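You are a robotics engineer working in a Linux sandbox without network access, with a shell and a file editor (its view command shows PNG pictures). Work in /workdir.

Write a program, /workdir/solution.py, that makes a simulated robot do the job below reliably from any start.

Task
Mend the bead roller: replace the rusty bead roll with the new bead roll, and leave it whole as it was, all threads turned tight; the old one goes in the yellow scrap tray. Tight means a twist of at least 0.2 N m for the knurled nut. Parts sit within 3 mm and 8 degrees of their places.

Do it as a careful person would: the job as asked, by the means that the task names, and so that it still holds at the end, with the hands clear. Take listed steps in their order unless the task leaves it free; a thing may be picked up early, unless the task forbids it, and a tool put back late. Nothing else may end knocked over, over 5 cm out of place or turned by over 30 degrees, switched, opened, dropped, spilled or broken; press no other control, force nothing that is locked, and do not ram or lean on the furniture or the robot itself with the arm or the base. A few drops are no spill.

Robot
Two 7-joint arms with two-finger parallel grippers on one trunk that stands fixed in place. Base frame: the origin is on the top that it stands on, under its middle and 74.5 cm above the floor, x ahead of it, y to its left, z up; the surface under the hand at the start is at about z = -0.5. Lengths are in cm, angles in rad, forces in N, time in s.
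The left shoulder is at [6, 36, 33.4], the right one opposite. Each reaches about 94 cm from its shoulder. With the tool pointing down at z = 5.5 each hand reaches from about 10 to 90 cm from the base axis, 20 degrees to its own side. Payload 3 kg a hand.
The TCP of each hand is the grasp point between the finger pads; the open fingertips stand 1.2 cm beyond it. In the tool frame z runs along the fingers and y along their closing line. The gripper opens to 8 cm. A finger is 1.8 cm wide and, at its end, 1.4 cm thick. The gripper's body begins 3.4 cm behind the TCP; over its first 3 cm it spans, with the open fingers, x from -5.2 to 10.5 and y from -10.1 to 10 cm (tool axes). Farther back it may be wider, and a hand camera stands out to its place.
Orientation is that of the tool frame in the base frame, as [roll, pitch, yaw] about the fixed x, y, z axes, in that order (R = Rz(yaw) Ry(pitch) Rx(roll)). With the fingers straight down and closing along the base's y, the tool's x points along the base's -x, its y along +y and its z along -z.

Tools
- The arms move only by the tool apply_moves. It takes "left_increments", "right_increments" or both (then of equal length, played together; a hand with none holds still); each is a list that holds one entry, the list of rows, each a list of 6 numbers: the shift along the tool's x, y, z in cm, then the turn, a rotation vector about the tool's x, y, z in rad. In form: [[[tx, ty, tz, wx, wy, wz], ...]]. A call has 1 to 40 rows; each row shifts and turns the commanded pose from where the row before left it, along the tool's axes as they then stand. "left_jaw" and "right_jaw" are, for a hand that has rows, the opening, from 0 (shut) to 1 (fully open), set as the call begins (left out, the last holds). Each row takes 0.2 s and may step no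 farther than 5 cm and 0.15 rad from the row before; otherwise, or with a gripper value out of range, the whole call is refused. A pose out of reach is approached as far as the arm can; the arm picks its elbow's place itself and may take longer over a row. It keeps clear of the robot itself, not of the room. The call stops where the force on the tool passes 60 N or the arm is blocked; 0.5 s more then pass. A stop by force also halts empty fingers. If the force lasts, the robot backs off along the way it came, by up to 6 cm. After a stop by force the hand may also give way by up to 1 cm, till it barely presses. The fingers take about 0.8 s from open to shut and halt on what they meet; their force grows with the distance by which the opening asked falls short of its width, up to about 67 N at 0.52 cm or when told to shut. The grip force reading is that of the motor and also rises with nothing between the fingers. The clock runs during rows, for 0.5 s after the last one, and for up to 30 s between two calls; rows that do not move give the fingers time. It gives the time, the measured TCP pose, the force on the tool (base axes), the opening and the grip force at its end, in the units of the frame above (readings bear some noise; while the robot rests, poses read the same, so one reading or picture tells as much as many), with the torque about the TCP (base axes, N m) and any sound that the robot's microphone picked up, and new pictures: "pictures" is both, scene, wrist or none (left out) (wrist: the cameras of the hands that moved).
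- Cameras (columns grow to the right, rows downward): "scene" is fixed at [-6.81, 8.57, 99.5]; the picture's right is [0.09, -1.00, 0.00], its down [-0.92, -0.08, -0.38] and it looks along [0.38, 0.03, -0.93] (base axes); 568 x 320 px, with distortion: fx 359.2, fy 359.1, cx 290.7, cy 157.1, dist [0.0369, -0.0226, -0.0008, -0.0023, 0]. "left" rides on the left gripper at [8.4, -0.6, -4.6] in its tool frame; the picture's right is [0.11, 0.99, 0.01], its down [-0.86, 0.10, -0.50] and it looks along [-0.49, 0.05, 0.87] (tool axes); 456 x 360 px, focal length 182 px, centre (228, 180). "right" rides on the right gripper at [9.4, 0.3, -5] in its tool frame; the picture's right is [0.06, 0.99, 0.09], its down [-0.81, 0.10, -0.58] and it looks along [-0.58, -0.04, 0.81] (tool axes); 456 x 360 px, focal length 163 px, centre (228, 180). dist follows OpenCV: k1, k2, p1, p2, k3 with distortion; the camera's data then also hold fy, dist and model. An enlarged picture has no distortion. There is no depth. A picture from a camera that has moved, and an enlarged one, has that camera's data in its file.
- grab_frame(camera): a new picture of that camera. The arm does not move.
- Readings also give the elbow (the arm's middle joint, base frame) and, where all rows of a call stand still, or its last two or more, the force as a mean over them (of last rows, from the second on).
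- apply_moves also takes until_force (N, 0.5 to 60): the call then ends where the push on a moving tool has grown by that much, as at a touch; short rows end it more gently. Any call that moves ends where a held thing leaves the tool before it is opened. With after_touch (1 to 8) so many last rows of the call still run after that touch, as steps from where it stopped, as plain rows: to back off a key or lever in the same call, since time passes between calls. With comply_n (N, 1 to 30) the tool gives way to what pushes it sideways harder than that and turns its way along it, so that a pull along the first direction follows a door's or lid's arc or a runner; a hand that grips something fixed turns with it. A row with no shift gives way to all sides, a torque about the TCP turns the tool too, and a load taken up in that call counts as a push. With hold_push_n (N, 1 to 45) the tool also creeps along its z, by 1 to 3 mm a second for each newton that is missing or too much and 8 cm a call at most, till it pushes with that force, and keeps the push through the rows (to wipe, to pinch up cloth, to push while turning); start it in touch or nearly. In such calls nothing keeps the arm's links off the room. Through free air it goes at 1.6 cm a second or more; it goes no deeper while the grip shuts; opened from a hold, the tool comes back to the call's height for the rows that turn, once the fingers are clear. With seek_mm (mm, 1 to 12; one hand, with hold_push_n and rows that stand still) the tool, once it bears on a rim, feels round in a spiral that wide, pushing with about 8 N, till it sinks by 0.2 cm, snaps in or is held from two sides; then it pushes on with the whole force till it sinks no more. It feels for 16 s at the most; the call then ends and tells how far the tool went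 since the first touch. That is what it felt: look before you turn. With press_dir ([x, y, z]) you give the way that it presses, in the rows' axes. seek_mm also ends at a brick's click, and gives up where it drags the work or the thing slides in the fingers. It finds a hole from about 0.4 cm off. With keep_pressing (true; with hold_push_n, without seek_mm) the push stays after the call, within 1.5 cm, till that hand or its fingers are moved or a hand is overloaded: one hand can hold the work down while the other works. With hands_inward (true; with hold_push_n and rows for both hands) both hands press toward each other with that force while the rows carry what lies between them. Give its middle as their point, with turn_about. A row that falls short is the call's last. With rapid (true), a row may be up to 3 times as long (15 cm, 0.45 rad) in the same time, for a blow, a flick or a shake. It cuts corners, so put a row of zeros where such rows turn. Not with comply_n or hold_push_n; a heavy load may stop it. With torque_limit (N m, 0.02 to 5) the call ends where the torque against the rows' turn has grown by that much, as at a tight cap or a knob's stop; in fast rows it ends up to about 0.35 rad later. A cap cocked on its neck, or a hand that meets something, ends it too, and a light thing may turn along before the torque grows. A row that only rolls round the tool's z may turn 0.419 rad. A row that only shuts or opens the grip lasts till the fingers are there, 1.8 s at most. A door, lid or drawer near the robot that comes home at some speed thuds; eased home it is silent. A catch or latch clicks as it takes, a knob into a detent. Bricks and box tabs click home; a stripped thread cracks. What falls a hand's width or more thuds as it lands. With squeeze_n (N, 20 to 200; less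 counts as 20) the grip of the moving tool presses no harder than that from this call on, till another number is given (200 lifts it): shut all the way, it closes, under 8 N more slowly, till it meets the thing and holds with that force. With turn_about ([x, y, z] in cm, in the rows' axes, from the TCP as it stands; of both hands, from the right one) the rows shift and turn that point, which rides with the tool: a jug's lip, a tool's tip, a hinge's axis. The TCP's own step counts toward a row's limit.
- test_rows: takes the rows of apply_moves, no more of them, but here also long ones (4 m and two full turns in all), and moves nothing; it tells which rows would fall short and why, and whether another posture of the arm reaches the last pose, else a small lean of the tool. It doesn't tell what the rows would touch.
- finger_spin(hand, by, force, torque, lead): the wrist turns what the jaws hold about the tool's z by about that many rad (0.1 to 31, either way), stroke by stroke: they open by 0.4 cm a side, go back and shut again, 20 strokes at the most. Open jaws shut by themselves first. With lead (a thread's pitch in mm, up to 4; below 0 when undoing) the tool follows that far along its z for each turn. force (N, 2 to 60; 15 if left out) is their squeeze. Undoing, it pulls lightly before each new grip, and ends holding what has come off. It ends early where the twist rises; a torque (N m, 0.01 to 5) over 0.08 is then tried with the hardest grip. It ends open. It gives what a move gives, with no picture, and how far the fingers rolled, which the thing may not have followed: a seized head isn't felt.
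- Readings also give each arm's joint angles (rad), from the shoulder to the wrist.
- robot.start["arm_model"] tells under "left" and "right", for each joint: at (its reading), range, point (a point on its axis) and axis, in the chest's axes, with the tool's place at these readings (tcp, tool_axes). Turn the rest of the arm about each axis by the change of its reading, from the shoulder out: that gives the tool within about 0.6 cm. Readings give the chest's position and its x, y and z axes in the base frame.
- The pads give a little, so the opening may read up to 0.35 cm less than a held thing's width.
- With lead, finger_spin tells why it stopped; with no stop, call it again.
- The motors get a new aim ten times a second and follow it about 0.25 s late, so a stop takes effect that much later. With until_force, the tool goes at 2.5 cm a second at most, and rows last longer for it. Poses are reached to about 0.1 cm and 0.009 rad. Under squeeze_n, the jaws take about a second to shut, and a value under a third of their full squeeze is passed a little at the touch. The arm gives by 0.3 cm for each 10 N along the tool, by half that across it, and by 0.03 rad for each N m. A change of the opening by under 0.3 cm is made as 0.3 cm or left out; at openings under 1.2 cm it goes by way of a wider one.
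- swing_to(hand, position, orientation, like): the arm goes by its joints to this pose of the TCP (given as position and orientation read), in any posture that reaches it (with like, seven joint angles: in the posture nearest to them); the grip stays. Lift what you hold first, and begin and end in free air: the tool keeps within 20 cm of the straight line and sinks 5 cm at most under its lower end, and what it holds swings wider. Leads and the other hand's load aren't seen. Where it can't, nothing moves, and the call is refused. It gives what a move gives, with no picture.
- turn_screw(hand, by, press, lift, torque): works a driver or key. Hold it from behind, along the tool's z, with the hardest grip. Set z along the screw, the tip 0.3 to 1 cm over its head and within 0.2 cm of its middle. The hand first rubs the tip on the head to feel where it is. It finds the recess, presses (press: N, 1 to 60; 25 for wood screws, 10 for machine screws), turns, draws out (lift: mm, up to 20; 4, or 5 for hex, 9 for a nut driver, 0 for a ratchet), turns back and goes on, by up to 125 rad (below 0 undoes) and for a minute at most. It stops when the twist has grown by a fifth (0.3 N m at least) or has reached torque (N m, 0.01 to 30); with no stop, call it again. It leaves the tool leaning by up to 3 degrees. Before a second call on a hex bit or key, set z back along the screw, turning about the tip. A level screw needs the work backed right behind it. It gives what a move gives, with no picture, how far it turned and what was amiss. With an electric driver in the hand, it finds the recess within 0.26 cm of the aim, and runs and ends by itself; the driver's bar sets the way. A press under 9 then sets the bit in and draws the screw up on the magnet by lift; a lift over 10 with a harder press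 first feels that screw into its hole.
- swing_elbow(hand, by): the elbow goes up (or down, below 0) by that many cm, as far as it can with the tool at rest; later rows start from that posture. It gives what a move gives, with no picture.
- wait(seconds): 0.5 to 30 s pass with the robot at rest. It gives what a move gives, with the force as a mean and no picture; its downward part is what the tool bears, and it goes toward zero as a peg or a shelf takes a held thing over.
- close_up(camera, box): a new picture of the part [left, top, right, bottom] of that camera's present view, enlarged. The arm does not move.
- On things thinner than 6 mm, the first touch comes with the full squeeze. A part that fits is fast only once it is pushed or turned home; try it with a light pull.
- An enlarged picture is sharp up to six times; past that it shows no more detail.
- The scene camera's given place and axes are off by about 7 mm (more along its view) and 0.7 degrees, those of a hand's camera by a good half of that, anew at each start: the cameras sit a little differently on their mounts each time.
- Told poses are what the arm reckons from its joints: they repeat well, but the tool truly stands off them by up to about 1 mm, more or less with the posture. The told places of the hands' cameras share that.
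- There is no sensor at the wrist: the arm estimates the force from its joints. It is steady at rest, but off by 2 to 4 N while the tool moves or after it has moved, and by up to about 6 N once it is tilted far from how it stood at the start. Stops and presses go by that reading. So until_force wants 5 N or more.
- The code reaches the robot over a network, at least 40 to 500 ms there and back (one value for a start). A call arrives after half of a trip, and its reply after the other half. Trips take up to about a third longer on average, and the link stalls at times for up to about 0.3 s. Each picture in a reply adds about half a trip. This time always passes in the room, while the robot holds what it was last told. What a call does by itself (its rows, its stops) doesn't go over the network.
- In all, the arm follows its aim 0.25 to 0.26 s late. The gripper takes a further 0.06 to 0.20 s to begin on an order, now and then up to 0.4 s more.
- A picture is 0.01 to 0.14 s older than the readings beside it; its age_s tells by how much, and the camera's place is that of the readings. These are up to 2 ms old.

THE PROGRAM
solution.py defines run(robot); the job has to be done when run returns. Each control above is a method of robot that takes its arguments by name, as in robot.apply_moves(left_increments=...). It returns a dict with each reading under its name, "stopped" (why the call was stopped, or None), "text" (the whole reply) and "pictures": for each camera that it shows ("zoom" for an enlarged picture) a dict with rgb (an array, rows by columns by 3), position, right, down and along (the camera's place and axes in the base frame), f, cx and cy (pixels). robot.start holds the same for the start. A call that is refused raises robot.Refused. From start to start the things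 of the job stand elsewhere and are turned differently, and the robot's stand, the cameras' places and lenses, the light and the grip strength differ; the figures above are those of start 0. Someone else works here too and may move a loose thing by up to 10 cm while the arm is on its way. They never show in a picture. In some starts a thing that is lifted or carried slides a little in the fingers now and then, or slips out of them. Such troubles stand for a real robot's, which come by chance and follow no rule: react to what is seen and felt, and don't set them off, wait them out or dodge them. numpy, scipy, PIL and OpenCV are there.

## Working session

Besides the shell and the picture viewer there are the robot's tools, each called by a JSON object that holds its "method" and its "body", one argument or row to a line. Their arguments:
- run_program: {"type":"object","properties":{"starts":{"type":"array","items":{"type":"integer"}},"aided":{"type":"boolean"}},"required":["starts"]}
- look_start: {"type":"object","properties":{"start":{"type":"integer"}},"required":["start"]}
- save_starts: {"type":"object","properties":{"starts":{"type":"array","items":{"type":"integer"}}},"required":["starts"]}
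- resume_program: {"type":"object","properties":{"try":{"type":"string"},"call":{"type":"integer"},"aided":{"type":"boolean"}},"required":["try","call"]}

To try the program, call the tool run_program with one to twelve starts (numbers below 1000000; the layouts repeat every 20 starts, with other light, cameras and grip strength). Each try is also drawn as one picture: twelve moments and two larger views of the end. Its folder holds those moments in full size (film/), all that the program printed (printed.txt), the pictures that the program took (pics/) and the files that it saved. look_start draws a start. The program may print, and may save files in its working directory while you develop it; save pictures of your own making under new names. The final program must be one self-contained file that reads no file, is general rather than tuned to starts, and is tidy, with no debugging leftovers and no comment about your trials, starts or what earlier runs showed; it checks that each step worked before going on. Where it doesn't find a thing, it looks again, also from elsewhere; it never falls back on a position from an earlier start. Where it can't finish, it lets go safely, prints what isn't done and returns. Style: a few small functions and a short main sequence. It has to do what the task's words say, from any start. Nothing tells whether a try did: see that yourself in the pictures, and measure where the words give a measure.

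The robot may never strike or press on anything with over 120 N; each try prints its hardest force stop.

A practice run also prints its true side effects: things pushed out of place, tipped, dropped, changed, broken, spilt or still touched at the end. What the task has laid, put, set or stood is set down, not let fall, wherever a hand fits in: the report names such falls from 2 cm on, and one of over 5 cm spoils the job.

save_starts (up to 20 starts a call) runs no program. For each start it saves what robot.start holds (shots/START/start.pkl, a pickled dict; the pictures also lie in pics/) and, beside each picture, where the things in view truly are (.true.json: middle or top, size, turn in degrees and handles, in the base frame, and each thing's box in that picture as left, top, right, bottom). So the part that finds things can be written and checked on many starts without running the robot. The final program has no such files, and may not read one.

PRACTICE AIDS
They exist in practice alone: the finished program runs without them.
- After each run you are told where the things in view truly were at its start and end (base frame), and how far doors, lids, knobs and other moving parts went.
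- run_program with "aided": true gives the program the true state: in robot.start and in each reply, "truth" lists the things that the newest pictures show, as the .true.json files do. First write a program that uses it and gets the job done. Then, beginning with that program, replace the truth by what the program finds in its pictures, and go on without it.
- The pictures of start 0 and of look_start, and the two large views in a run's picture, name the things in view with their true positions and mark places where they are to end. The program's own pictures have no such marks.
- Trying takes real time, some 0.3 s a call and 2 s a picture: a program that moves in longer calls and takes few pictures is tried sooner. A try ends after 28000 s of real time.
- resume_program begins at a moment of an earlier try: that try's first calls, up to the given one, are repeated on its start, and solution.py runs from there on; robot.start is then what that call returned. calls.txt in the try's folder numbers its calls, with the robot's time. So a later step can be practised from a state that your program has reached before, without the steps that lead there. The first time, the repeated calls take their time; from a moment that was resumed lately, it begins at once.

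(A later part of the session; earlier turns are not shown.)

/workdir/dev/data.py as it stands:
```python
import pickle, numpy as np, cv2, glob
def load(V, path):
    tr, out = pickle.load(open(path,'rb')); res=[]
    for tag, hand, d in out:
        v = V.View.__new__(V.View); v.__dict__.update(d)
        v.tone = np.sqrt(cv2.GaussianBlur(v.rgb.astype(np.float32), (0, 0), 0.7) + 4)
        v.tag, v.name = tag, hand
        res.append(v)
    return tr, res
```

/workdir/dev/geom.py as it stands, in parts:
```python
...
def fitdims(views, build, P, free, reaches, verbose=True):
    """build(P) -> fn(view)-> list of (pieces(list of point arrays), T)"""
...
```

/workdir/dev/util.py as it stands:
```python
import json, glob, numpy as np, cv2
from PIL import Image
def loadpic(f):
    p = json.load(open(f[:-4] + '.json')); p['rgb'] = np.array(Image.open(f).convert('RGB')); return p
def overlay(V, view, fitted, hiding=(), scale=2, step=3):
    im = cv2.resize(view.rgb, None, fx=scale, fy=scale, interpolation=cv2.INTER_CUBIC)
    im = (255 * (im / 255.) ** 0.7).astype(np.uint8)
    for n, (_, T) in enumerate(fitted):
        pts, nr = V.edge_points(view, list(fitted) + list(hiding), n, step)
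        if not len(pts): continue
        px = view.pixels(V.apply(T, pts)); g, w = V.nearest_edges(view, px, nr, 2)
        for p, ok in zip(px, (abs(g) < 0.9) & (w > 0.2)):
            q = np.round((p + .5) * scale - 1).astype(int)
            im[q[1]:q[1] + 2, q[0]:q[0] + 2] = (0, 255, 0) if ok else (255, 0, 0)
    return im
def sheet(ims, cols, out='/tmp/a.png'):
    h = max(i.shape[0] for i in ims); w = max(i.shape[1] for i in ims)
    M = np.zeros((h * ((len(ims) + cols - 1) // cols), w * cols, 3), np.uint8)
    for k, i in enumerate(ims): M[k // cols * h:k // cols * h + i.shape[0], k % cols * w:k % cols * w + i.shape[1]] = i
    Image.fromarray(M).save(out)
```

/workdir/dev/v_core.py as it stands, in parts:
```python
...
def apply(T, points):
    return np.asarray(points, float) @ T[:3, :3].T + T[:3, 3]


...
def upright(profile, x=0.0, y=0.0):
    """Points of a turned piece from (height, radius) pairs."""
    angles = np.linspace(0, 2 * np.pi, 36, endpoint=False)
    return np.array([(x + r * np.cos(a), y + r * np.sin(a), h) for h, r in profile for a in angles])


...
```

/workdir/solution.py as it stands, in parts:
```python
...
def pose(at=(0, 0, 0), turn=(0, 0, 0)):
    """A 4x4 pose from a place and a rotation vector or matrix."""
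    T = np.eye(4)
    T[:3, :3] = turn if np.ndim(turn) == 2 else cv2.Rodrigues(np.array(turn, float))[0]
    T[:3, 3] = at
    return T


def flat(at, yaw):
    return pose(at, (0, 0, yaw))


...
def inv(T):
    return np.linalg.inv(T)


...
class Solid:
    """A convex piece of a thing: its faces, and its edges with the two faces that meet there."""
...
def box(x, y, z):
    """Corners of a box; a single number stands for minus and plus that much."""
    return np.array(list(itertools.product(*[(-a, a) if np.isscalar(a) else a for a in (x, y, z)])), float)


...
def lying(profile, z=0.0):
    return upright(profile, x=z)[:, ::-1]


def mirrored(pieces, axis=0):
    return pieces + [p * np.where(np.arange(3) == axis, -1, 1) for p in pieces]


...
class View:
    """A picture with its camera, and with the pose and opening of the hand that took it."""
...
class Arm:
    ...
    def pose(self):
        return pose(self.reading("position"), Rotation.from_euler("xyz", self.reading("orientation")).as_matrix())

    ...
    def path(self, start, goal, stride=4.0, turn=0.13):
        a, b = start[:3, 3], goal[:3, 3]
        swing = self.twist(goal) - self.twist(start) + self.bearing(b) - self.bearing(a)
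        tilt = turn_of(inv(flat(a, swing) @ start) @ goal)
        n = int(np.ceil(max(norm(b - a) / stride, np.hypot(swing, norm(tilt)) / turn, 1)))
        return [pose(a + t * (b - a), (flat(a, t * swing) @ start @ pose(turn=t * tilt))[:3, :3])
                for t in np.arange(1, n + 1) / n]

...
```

View /tmp/a.png

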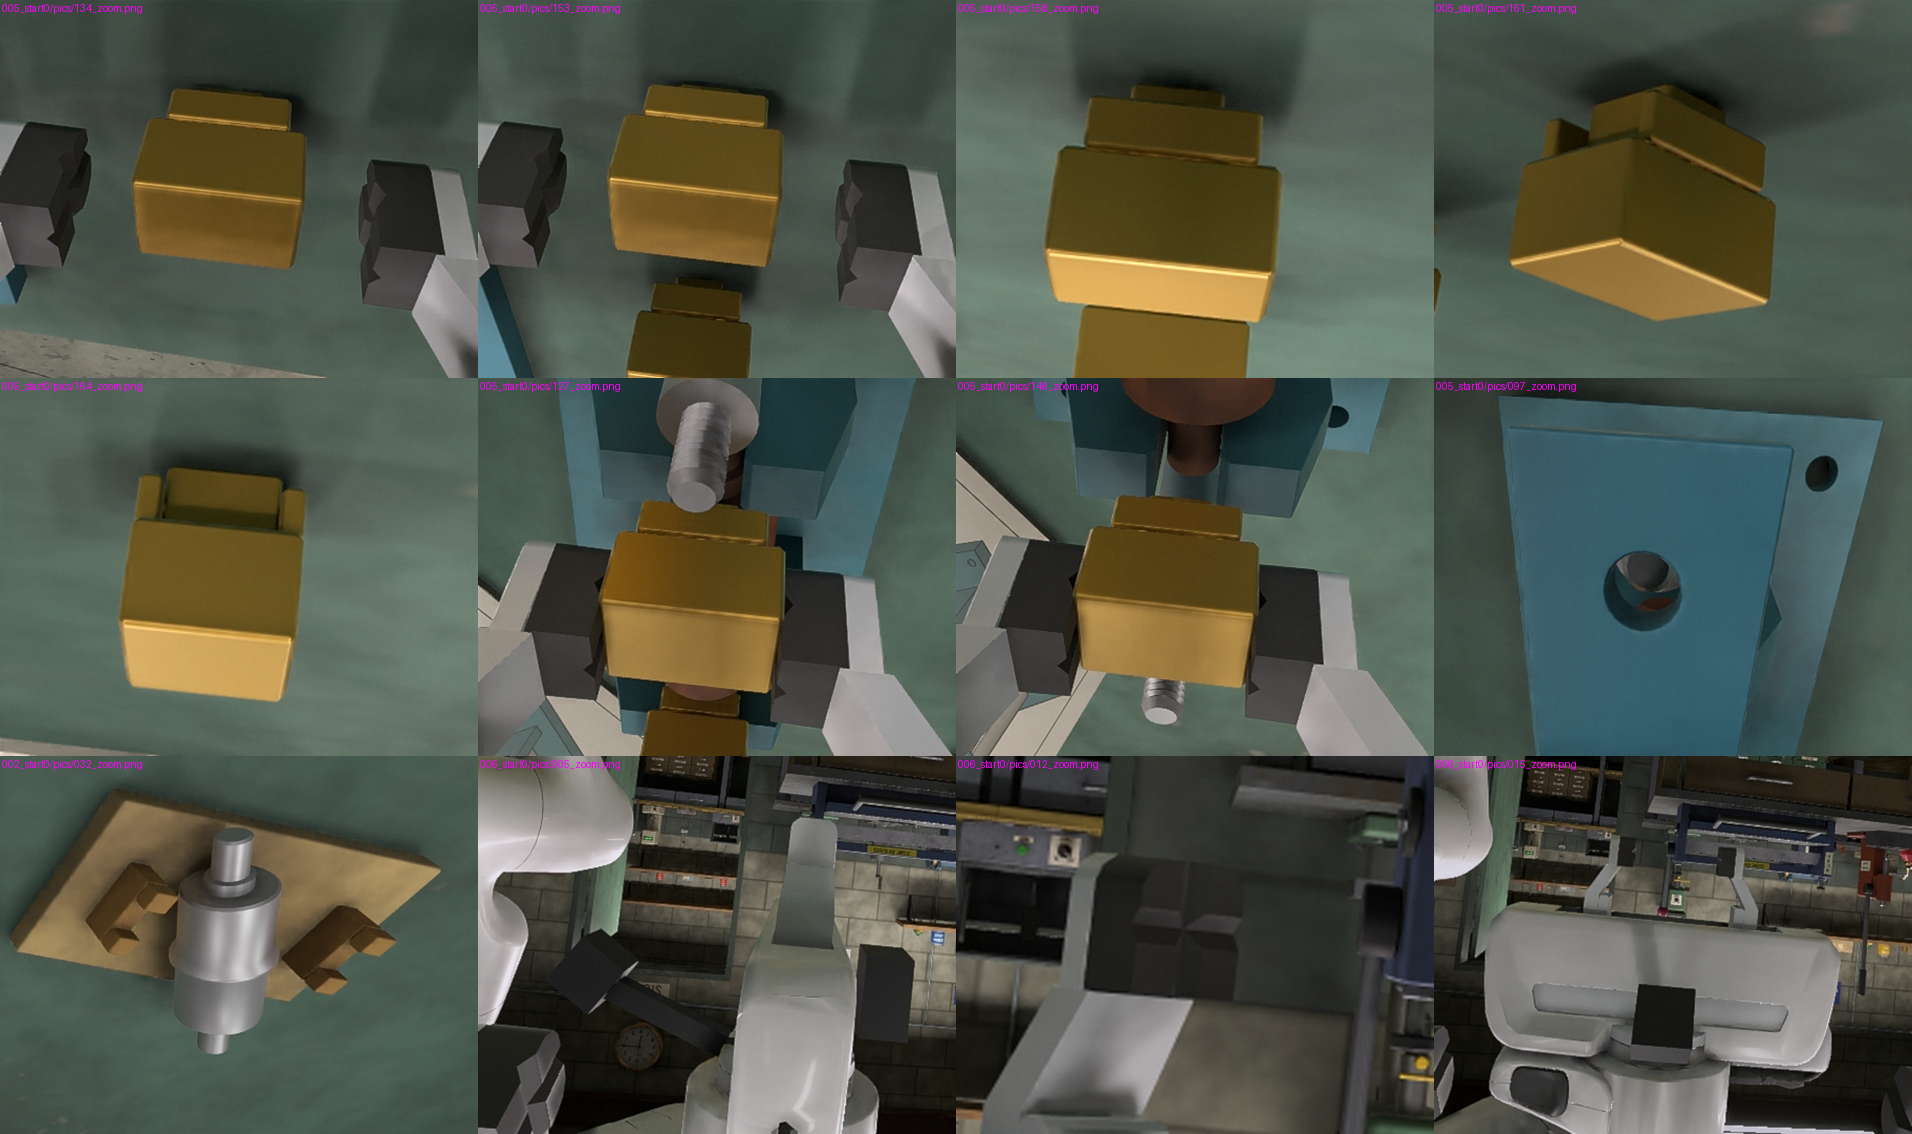

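```bash
cd /workdir && cat > /tmp/g7.py <<'E'
import sys; sys.path.insert(0,'/workdir/dev')
from geom import *
FIX=pose((.339,.071,-.576),(.0033,.0015,-.0005))
def mk(run,n,fix=FIX):
    v=View(loadpic(glob.glob(f'/workdir/runs/{run}_start0/pics/{n:03d}_*.png')[0]),None,None); v.camera=v.camera@fix; return v
views=[mk('005',n) for n in (153,158,161,164)]
S=.985
P=dict(x=52,y=-32,z=-.5,yaw=0,kl=1.05,kw=1.4,kb=1,li=.77,lo=1.05,lw=1.1,lb=.3,tl=.65,tw=.58,top=2.4)
def build(P):
    g=type('g',(),P)
    ps=[box(g.kl,g.kw,(g.kb,g.top)),box(g.tl,g.tw,(0,g.kb))]+mirrored([box((g.li,g.lo),g.lw,(g.lb,g.kb-.03))])
    return lambda v:[([p*S for p in ps],inv(v.camera)@flat((g.x,g.y,g.z),g.yaw))]
P=fitdims(views,build,P,['x','y','z','yaw'],[.4,.3,.2,.1])
P=fitdims(views,build,P,list(P),[.15,.1,.1,.05,.03])
ims=[overlay(V,v,[([Solid(p) for p in ps],T) for ps,T in build(P)(v)],scale=1.4) for v in views[1:]]
import data
tr,vs=data.load(V,'/workdir/runs/011_start0/data.pkl')
print(tr['roll rest'],tr['new bead roll'],tr['scrap tray'],tr['yellow scrap tray'])
views=[v for v in vs if v.tag=='roll']+[mk('002',32,np.eye(4))]
P=dict(x=26.8,y=41.9,z=-.5,yaw=np.radians(-88),c0=0,c1=0,c2=0,c3=0,c4=0,c5=0,pl=7.5,pw=4,ph=1.2,si=4.5,so=5.5,sw=1.6,sh=2.8,hi=.75,ht=3.6,rx=27.6,ry=41.7,rz=2.5,ra=np.radians(37),rt=-.19)
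def build(P):
    g=type('g',(),P)
    ps=[box(g.pl,g.pw,(0,g.ph))]+mirrored([box((g.si,g.so),g.sw,(g.ph,g.sh))]+mirrored([box((g.si,g.so),(g.hi,g.sw),(g.sh,g.ht))],1))
    roll=[lying([(-.45,1.6),(-.12,1.85),(.12,1.85),(.45,1.6)]),lying([(-3.5,1.6),(3.5,1.6)]),lying([(-4.2,.8),(4.2,.8)]),lying([(-6,.6),(6,.6)])]
    def sc(v):
        C=inv(v.camera@pose([g.c0,g.c1,g.c2],[g.c3/30,g.c4/30,g.c5/30]))
        return [([p*S for p in ps],C@flat((g.x,g.y,g.z),g.yaw)),([p*S for p in roll],C@flat((g.rx,g.ry,g.rz),g.ra)@pose(turn=(0,g.rt,0)))]
    return sc
b=['c0','c1','c2','c3','c4','c5','rx','ry','rz','ra','rt','yaw']
P=fitdims(views,build,P,b,[.7,.5,.4,.3,.2])
P=fitdims(views,build,P,[k for k in P if k!='z'],[.3,.2,.15,.1,.1])
ims+=[overlay(V,v,[([Solid(p) for p in ps],T) for ps,T in build(P)(v)],scale=1.4) for v in views[1:]]
sheet(ims,3)
E
python3 /tmp/g7.py; grep -n "right_position\|right_orient\|pose" runs/006_start0/printed.txt | head; sed -n '/^def run/,$p' runs/006_start0/solution.py
```

```text
0.4 314 med 3.23 inl 0.06
0.3 282 med 1.92 inl 0.21
0.2 282 med 1.61 inl 0.26
0.1 280 med 1.21 inl 0.35
{'x': 52.112, 'y': -32.034, 'z': -0.424, 'yaw': -0.041}
0.15 271 med 1.22 inl 0.36
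0.1 242 med 0.33 inl 0.78
0.1 211 med 0.37 inl 0.8
0.05 256 med 0.36 inl 0.74
0.03 218 med 0.16 inl 0.78
{'x': 52.123, 'y': -31.989, 'z': -0.423, 'yaw': 0.007, 'kl': 1.163, 'kw': 1.377, 'kb': 1.036, 'li': 0.77, 'lo': 1.048, 'lw': 1.084, 'lb': 0.266, 'tl': 0.53, 'tw': 0.557, 'top': 2.4}
{'name': 'roll rest', 'centre': [26.8, 41.9, 1.3], 'size': [14.8, 7.9, 3.5], 'yaw': -88.0, 'tilt': 0, 'foot_top_z': [-0.5, 3.1]} {'name': 'new bead roll', 'centre': [27.6, 41.7, 2.5], 'size': [11.8, 3.6, 3.6], 'yaw': 37.0, 'tilt': 12, 'foot_top_z': [0.0, 5.0]} {'name': 'scrap tray', 'centre': [23.7, -13.0, 1.1], 'size': [19.9, 13.7, 3.1], 'yaw': -87.0, 'tilt': 0, 'foot_top_z': [-0.5, 2.6]} {'name': 'yellow scrap tray', 'top': [23.7, -13.0, -0.1], 'size': [18.6, 12.5], 'yaw': -87.0}
0.7 2239 med 3.41 inl 0.15
0.5 2245 med 1.32 inl 0.41
0.4 2255 med 0.99 inl 0.5
0.3 2251 med 0.8 inl 0.59
0.2 2240 med 0.66 inl 0.66
{'c0': 0.275, 'c1': -0.029, 'c2': -0.47, 'c3': 0.094, 'c4': 0.045, 'c5': -0.187, 'rx': 27.633, 'ry': 41.635, 'rz': 2.515, 'ra': 0.642, 'rt': -0.063, 'yaw': -1.537}
0.3 2239 med 0.69 inl 0.65
0.2 2225 med 0.24 inl 0.84
0.15 2219 med 0.24 inl 0.87
0.1 2225 med 0.23 inl 0.88
0.1 2225 med 0.23 inl 0.88
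{'x': 26.773, 'y': 41.895, 'yaw': -1.535, 'c0': 0.1, 'c1': -0.088, 'c2': -0.331, 'c3': 0.064, 'c4': 0.184, 'c5': -0.218, 'pl': 7.465, 'pw': 3.959, 'ph': 1.07, 'si': 4.642, 'so': 5.569, 'sw': 1.555, 'sh': 2.685, 'hi': 0.719, 'ht': 3.497, 'rx': 27.609, 'ry': 41.623, 'rz': 2.409, 'ra': 0.647, 'rt': -0.068}
def run(robot):
    L, A = Arm(robot, 'left'), Arm(robot, 'right')
    A.go([35, -5, 33], down(np.pi))
    L.go([35, 30, 36], down(np.pi / 2, -0.5))
    L.go([35, 14, 37], down(np.pi / 2, -1.0), pictures='both')
    show(robot, 'left', A.p + [-4, 0, 5], 11, [])
    show(robot, 'left', A.p + [0, -4, 0], 3, [])
    L.go([35, 18, 37])
    A.go([35, -5, 33], down(np.pi * .75))
    show(robot, 'left', A.p + [-3, -3, 0], 3, [])
    A.go([35, -5, 33], down(np.pi / 2), jaw=5)
    show(robot, 'left', A.p + [0, 0, 5], 14, [])
    show(robot, 'left', A.p + [0, 0, 1], 6, [])
    print(robot.test_rows(right_increments=[[[0, 0, 5, 0, 0, 0], [-90, 0, 0, 0, 0, 0]]]))
    print(robot.test_rows(right_increments=[[[0, 0, 5, 0, 0, 0]]]))
    for i in range(3):
        A.rows([[0] * 6]); extra(A)
    for d in (0.02, 0.02, 0.02, 0.05, 0.05, 0.1, -0.05, -0.05, -0.05, -0.05, -0.05, 1, -1, 1, -1):
        A.rows([[d, d, d, 0, 0, 0]]); print(d, A.p, A.r['right_orientation'], A.F)
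    A.r = robot.wait(seconds=3); print(A.p, A.F)
```

View /tmp/a.png

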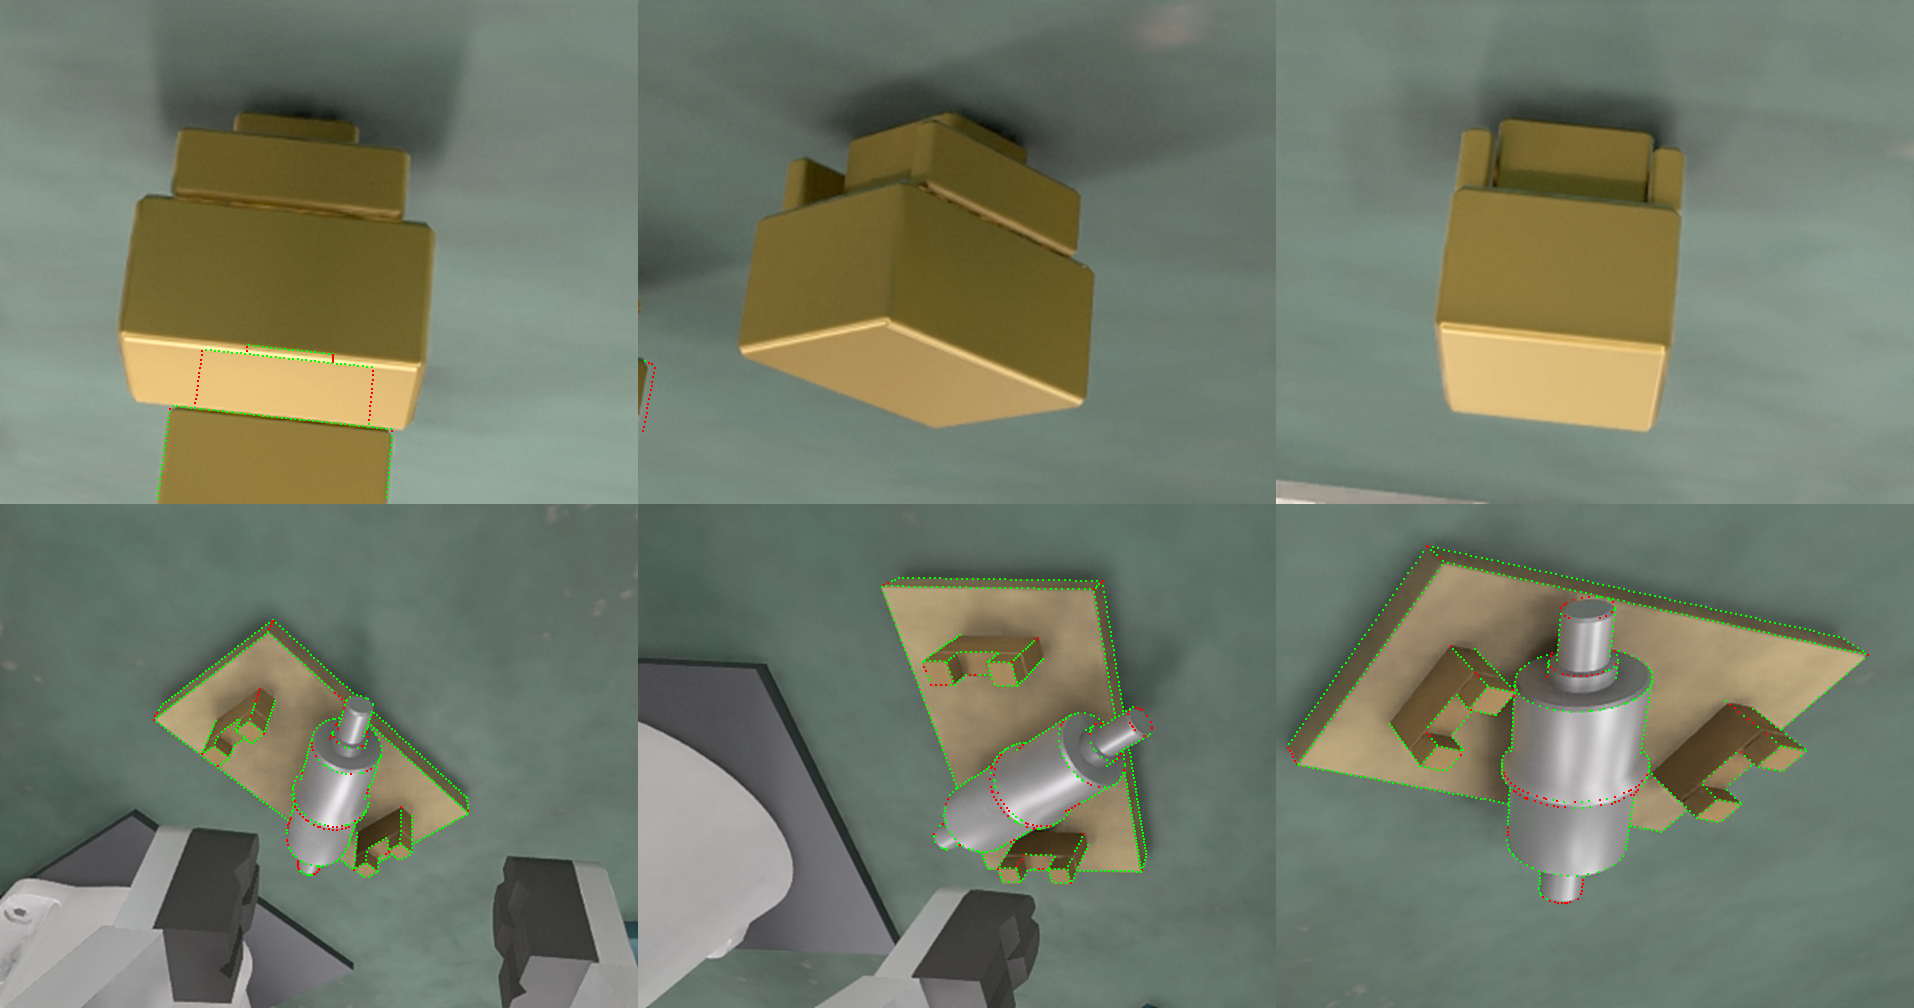

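```bash
cd /workdir
cat > /tmp/g8.py <<'E'
exec(open('/tmp/g7.py').read().split('import data')[0].replace('(153,','(134,').replace('x=52,','x=45.1,'))
ims=ims[1:]
import data
tr,vs=data.load(V,'/workdir/runs/011_start0/data.pkl')
views=[vs[i] for i in (2,4,5)]
for v in views: v.camera=v.camera@FIX
P=dict(x=23.7,y=-13,yaw=np.radians(-87),a=9.95,b=6.85,h=3.1)
def build(P):
    g=type('g',(),P)
    return lambda v:[([box(g.a,g.b,(0,g.h))],inv(v.camera)@flat((g.x,g.y,-.47),g.yaw))]
ims+=[overlay(V,v,[([Solid(p) for p in ps],T) for ps,T in build(P)(v)],scale=1.4) for v in views[2:]]
LF=pose((.1,-.088,-.331),(.002,.006,-.007))
def pointing(at, yaw): return flat(at, yaw) @ pose(turn=(np.pi, 0, 0))
M=inv(vs[4].hand)@vs[4].camera
print(M[:3,3])
hand=[np.vstack([box(1.5,10.1,(-3.4,)),box(2.2,10.3,(-5,-10))]),box((-5.2,-2.4),1.3,(-7.5,-3.6)),apply(M,box(1.3,1.3,(-2.4,0))),np.vstack([box((7.5,8),.6,(-5.2,-6.5)),box((2,),.6,(-8,-9.5))]),upright([(-9,4.5),(-22,4.5)])]
for n,yaw in((5,np.pi),(15,np.pi/2),(4,np.pi)):
    v=mk('006',n,LF); ims.append(overlay(V,v,[([Solid(p) for p in hand],inv(v.camera)@pointing((35,-5,33),yaw))],scale=1.4))
sheet(ims,3)
E
python3 /tmp/g8.py
```

```text
0.4 1380 med 4.28 inl 0.18
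0.3 1361 med 2.87 inl 0.12
0.2 1361 med 2.5 inl 0.18
0.1 1361 med 1.81 inl 0.24
{'x': 44.951, 'y': -31.995, 'z': -0.473, 'yaw': -0.018}
0.15 1361 med 2.16 inl 0.21
0.1 1339 med 1.07 inl 0.47
0.1 1338 med 0.98 inl 0.5
0.05 1337 med 0.91 inl 0.56
0.03 1339 med 0.79 inl 0.59
{'x': 44.939, 'y': -32.004, 'z': -0.474, 'yaw': -0.008, 'kl': 1.033, 'kw': 1.34, 'kb': 1.053, 'li': 0.78, 'lo': 1.035, 'lw': 1.063, 'lb': 0.356, 'tl': 0.727, 'tw': 0.562, 'top': 2.391}
[ 9.67383727  0.59174342 -5.55902982]
```

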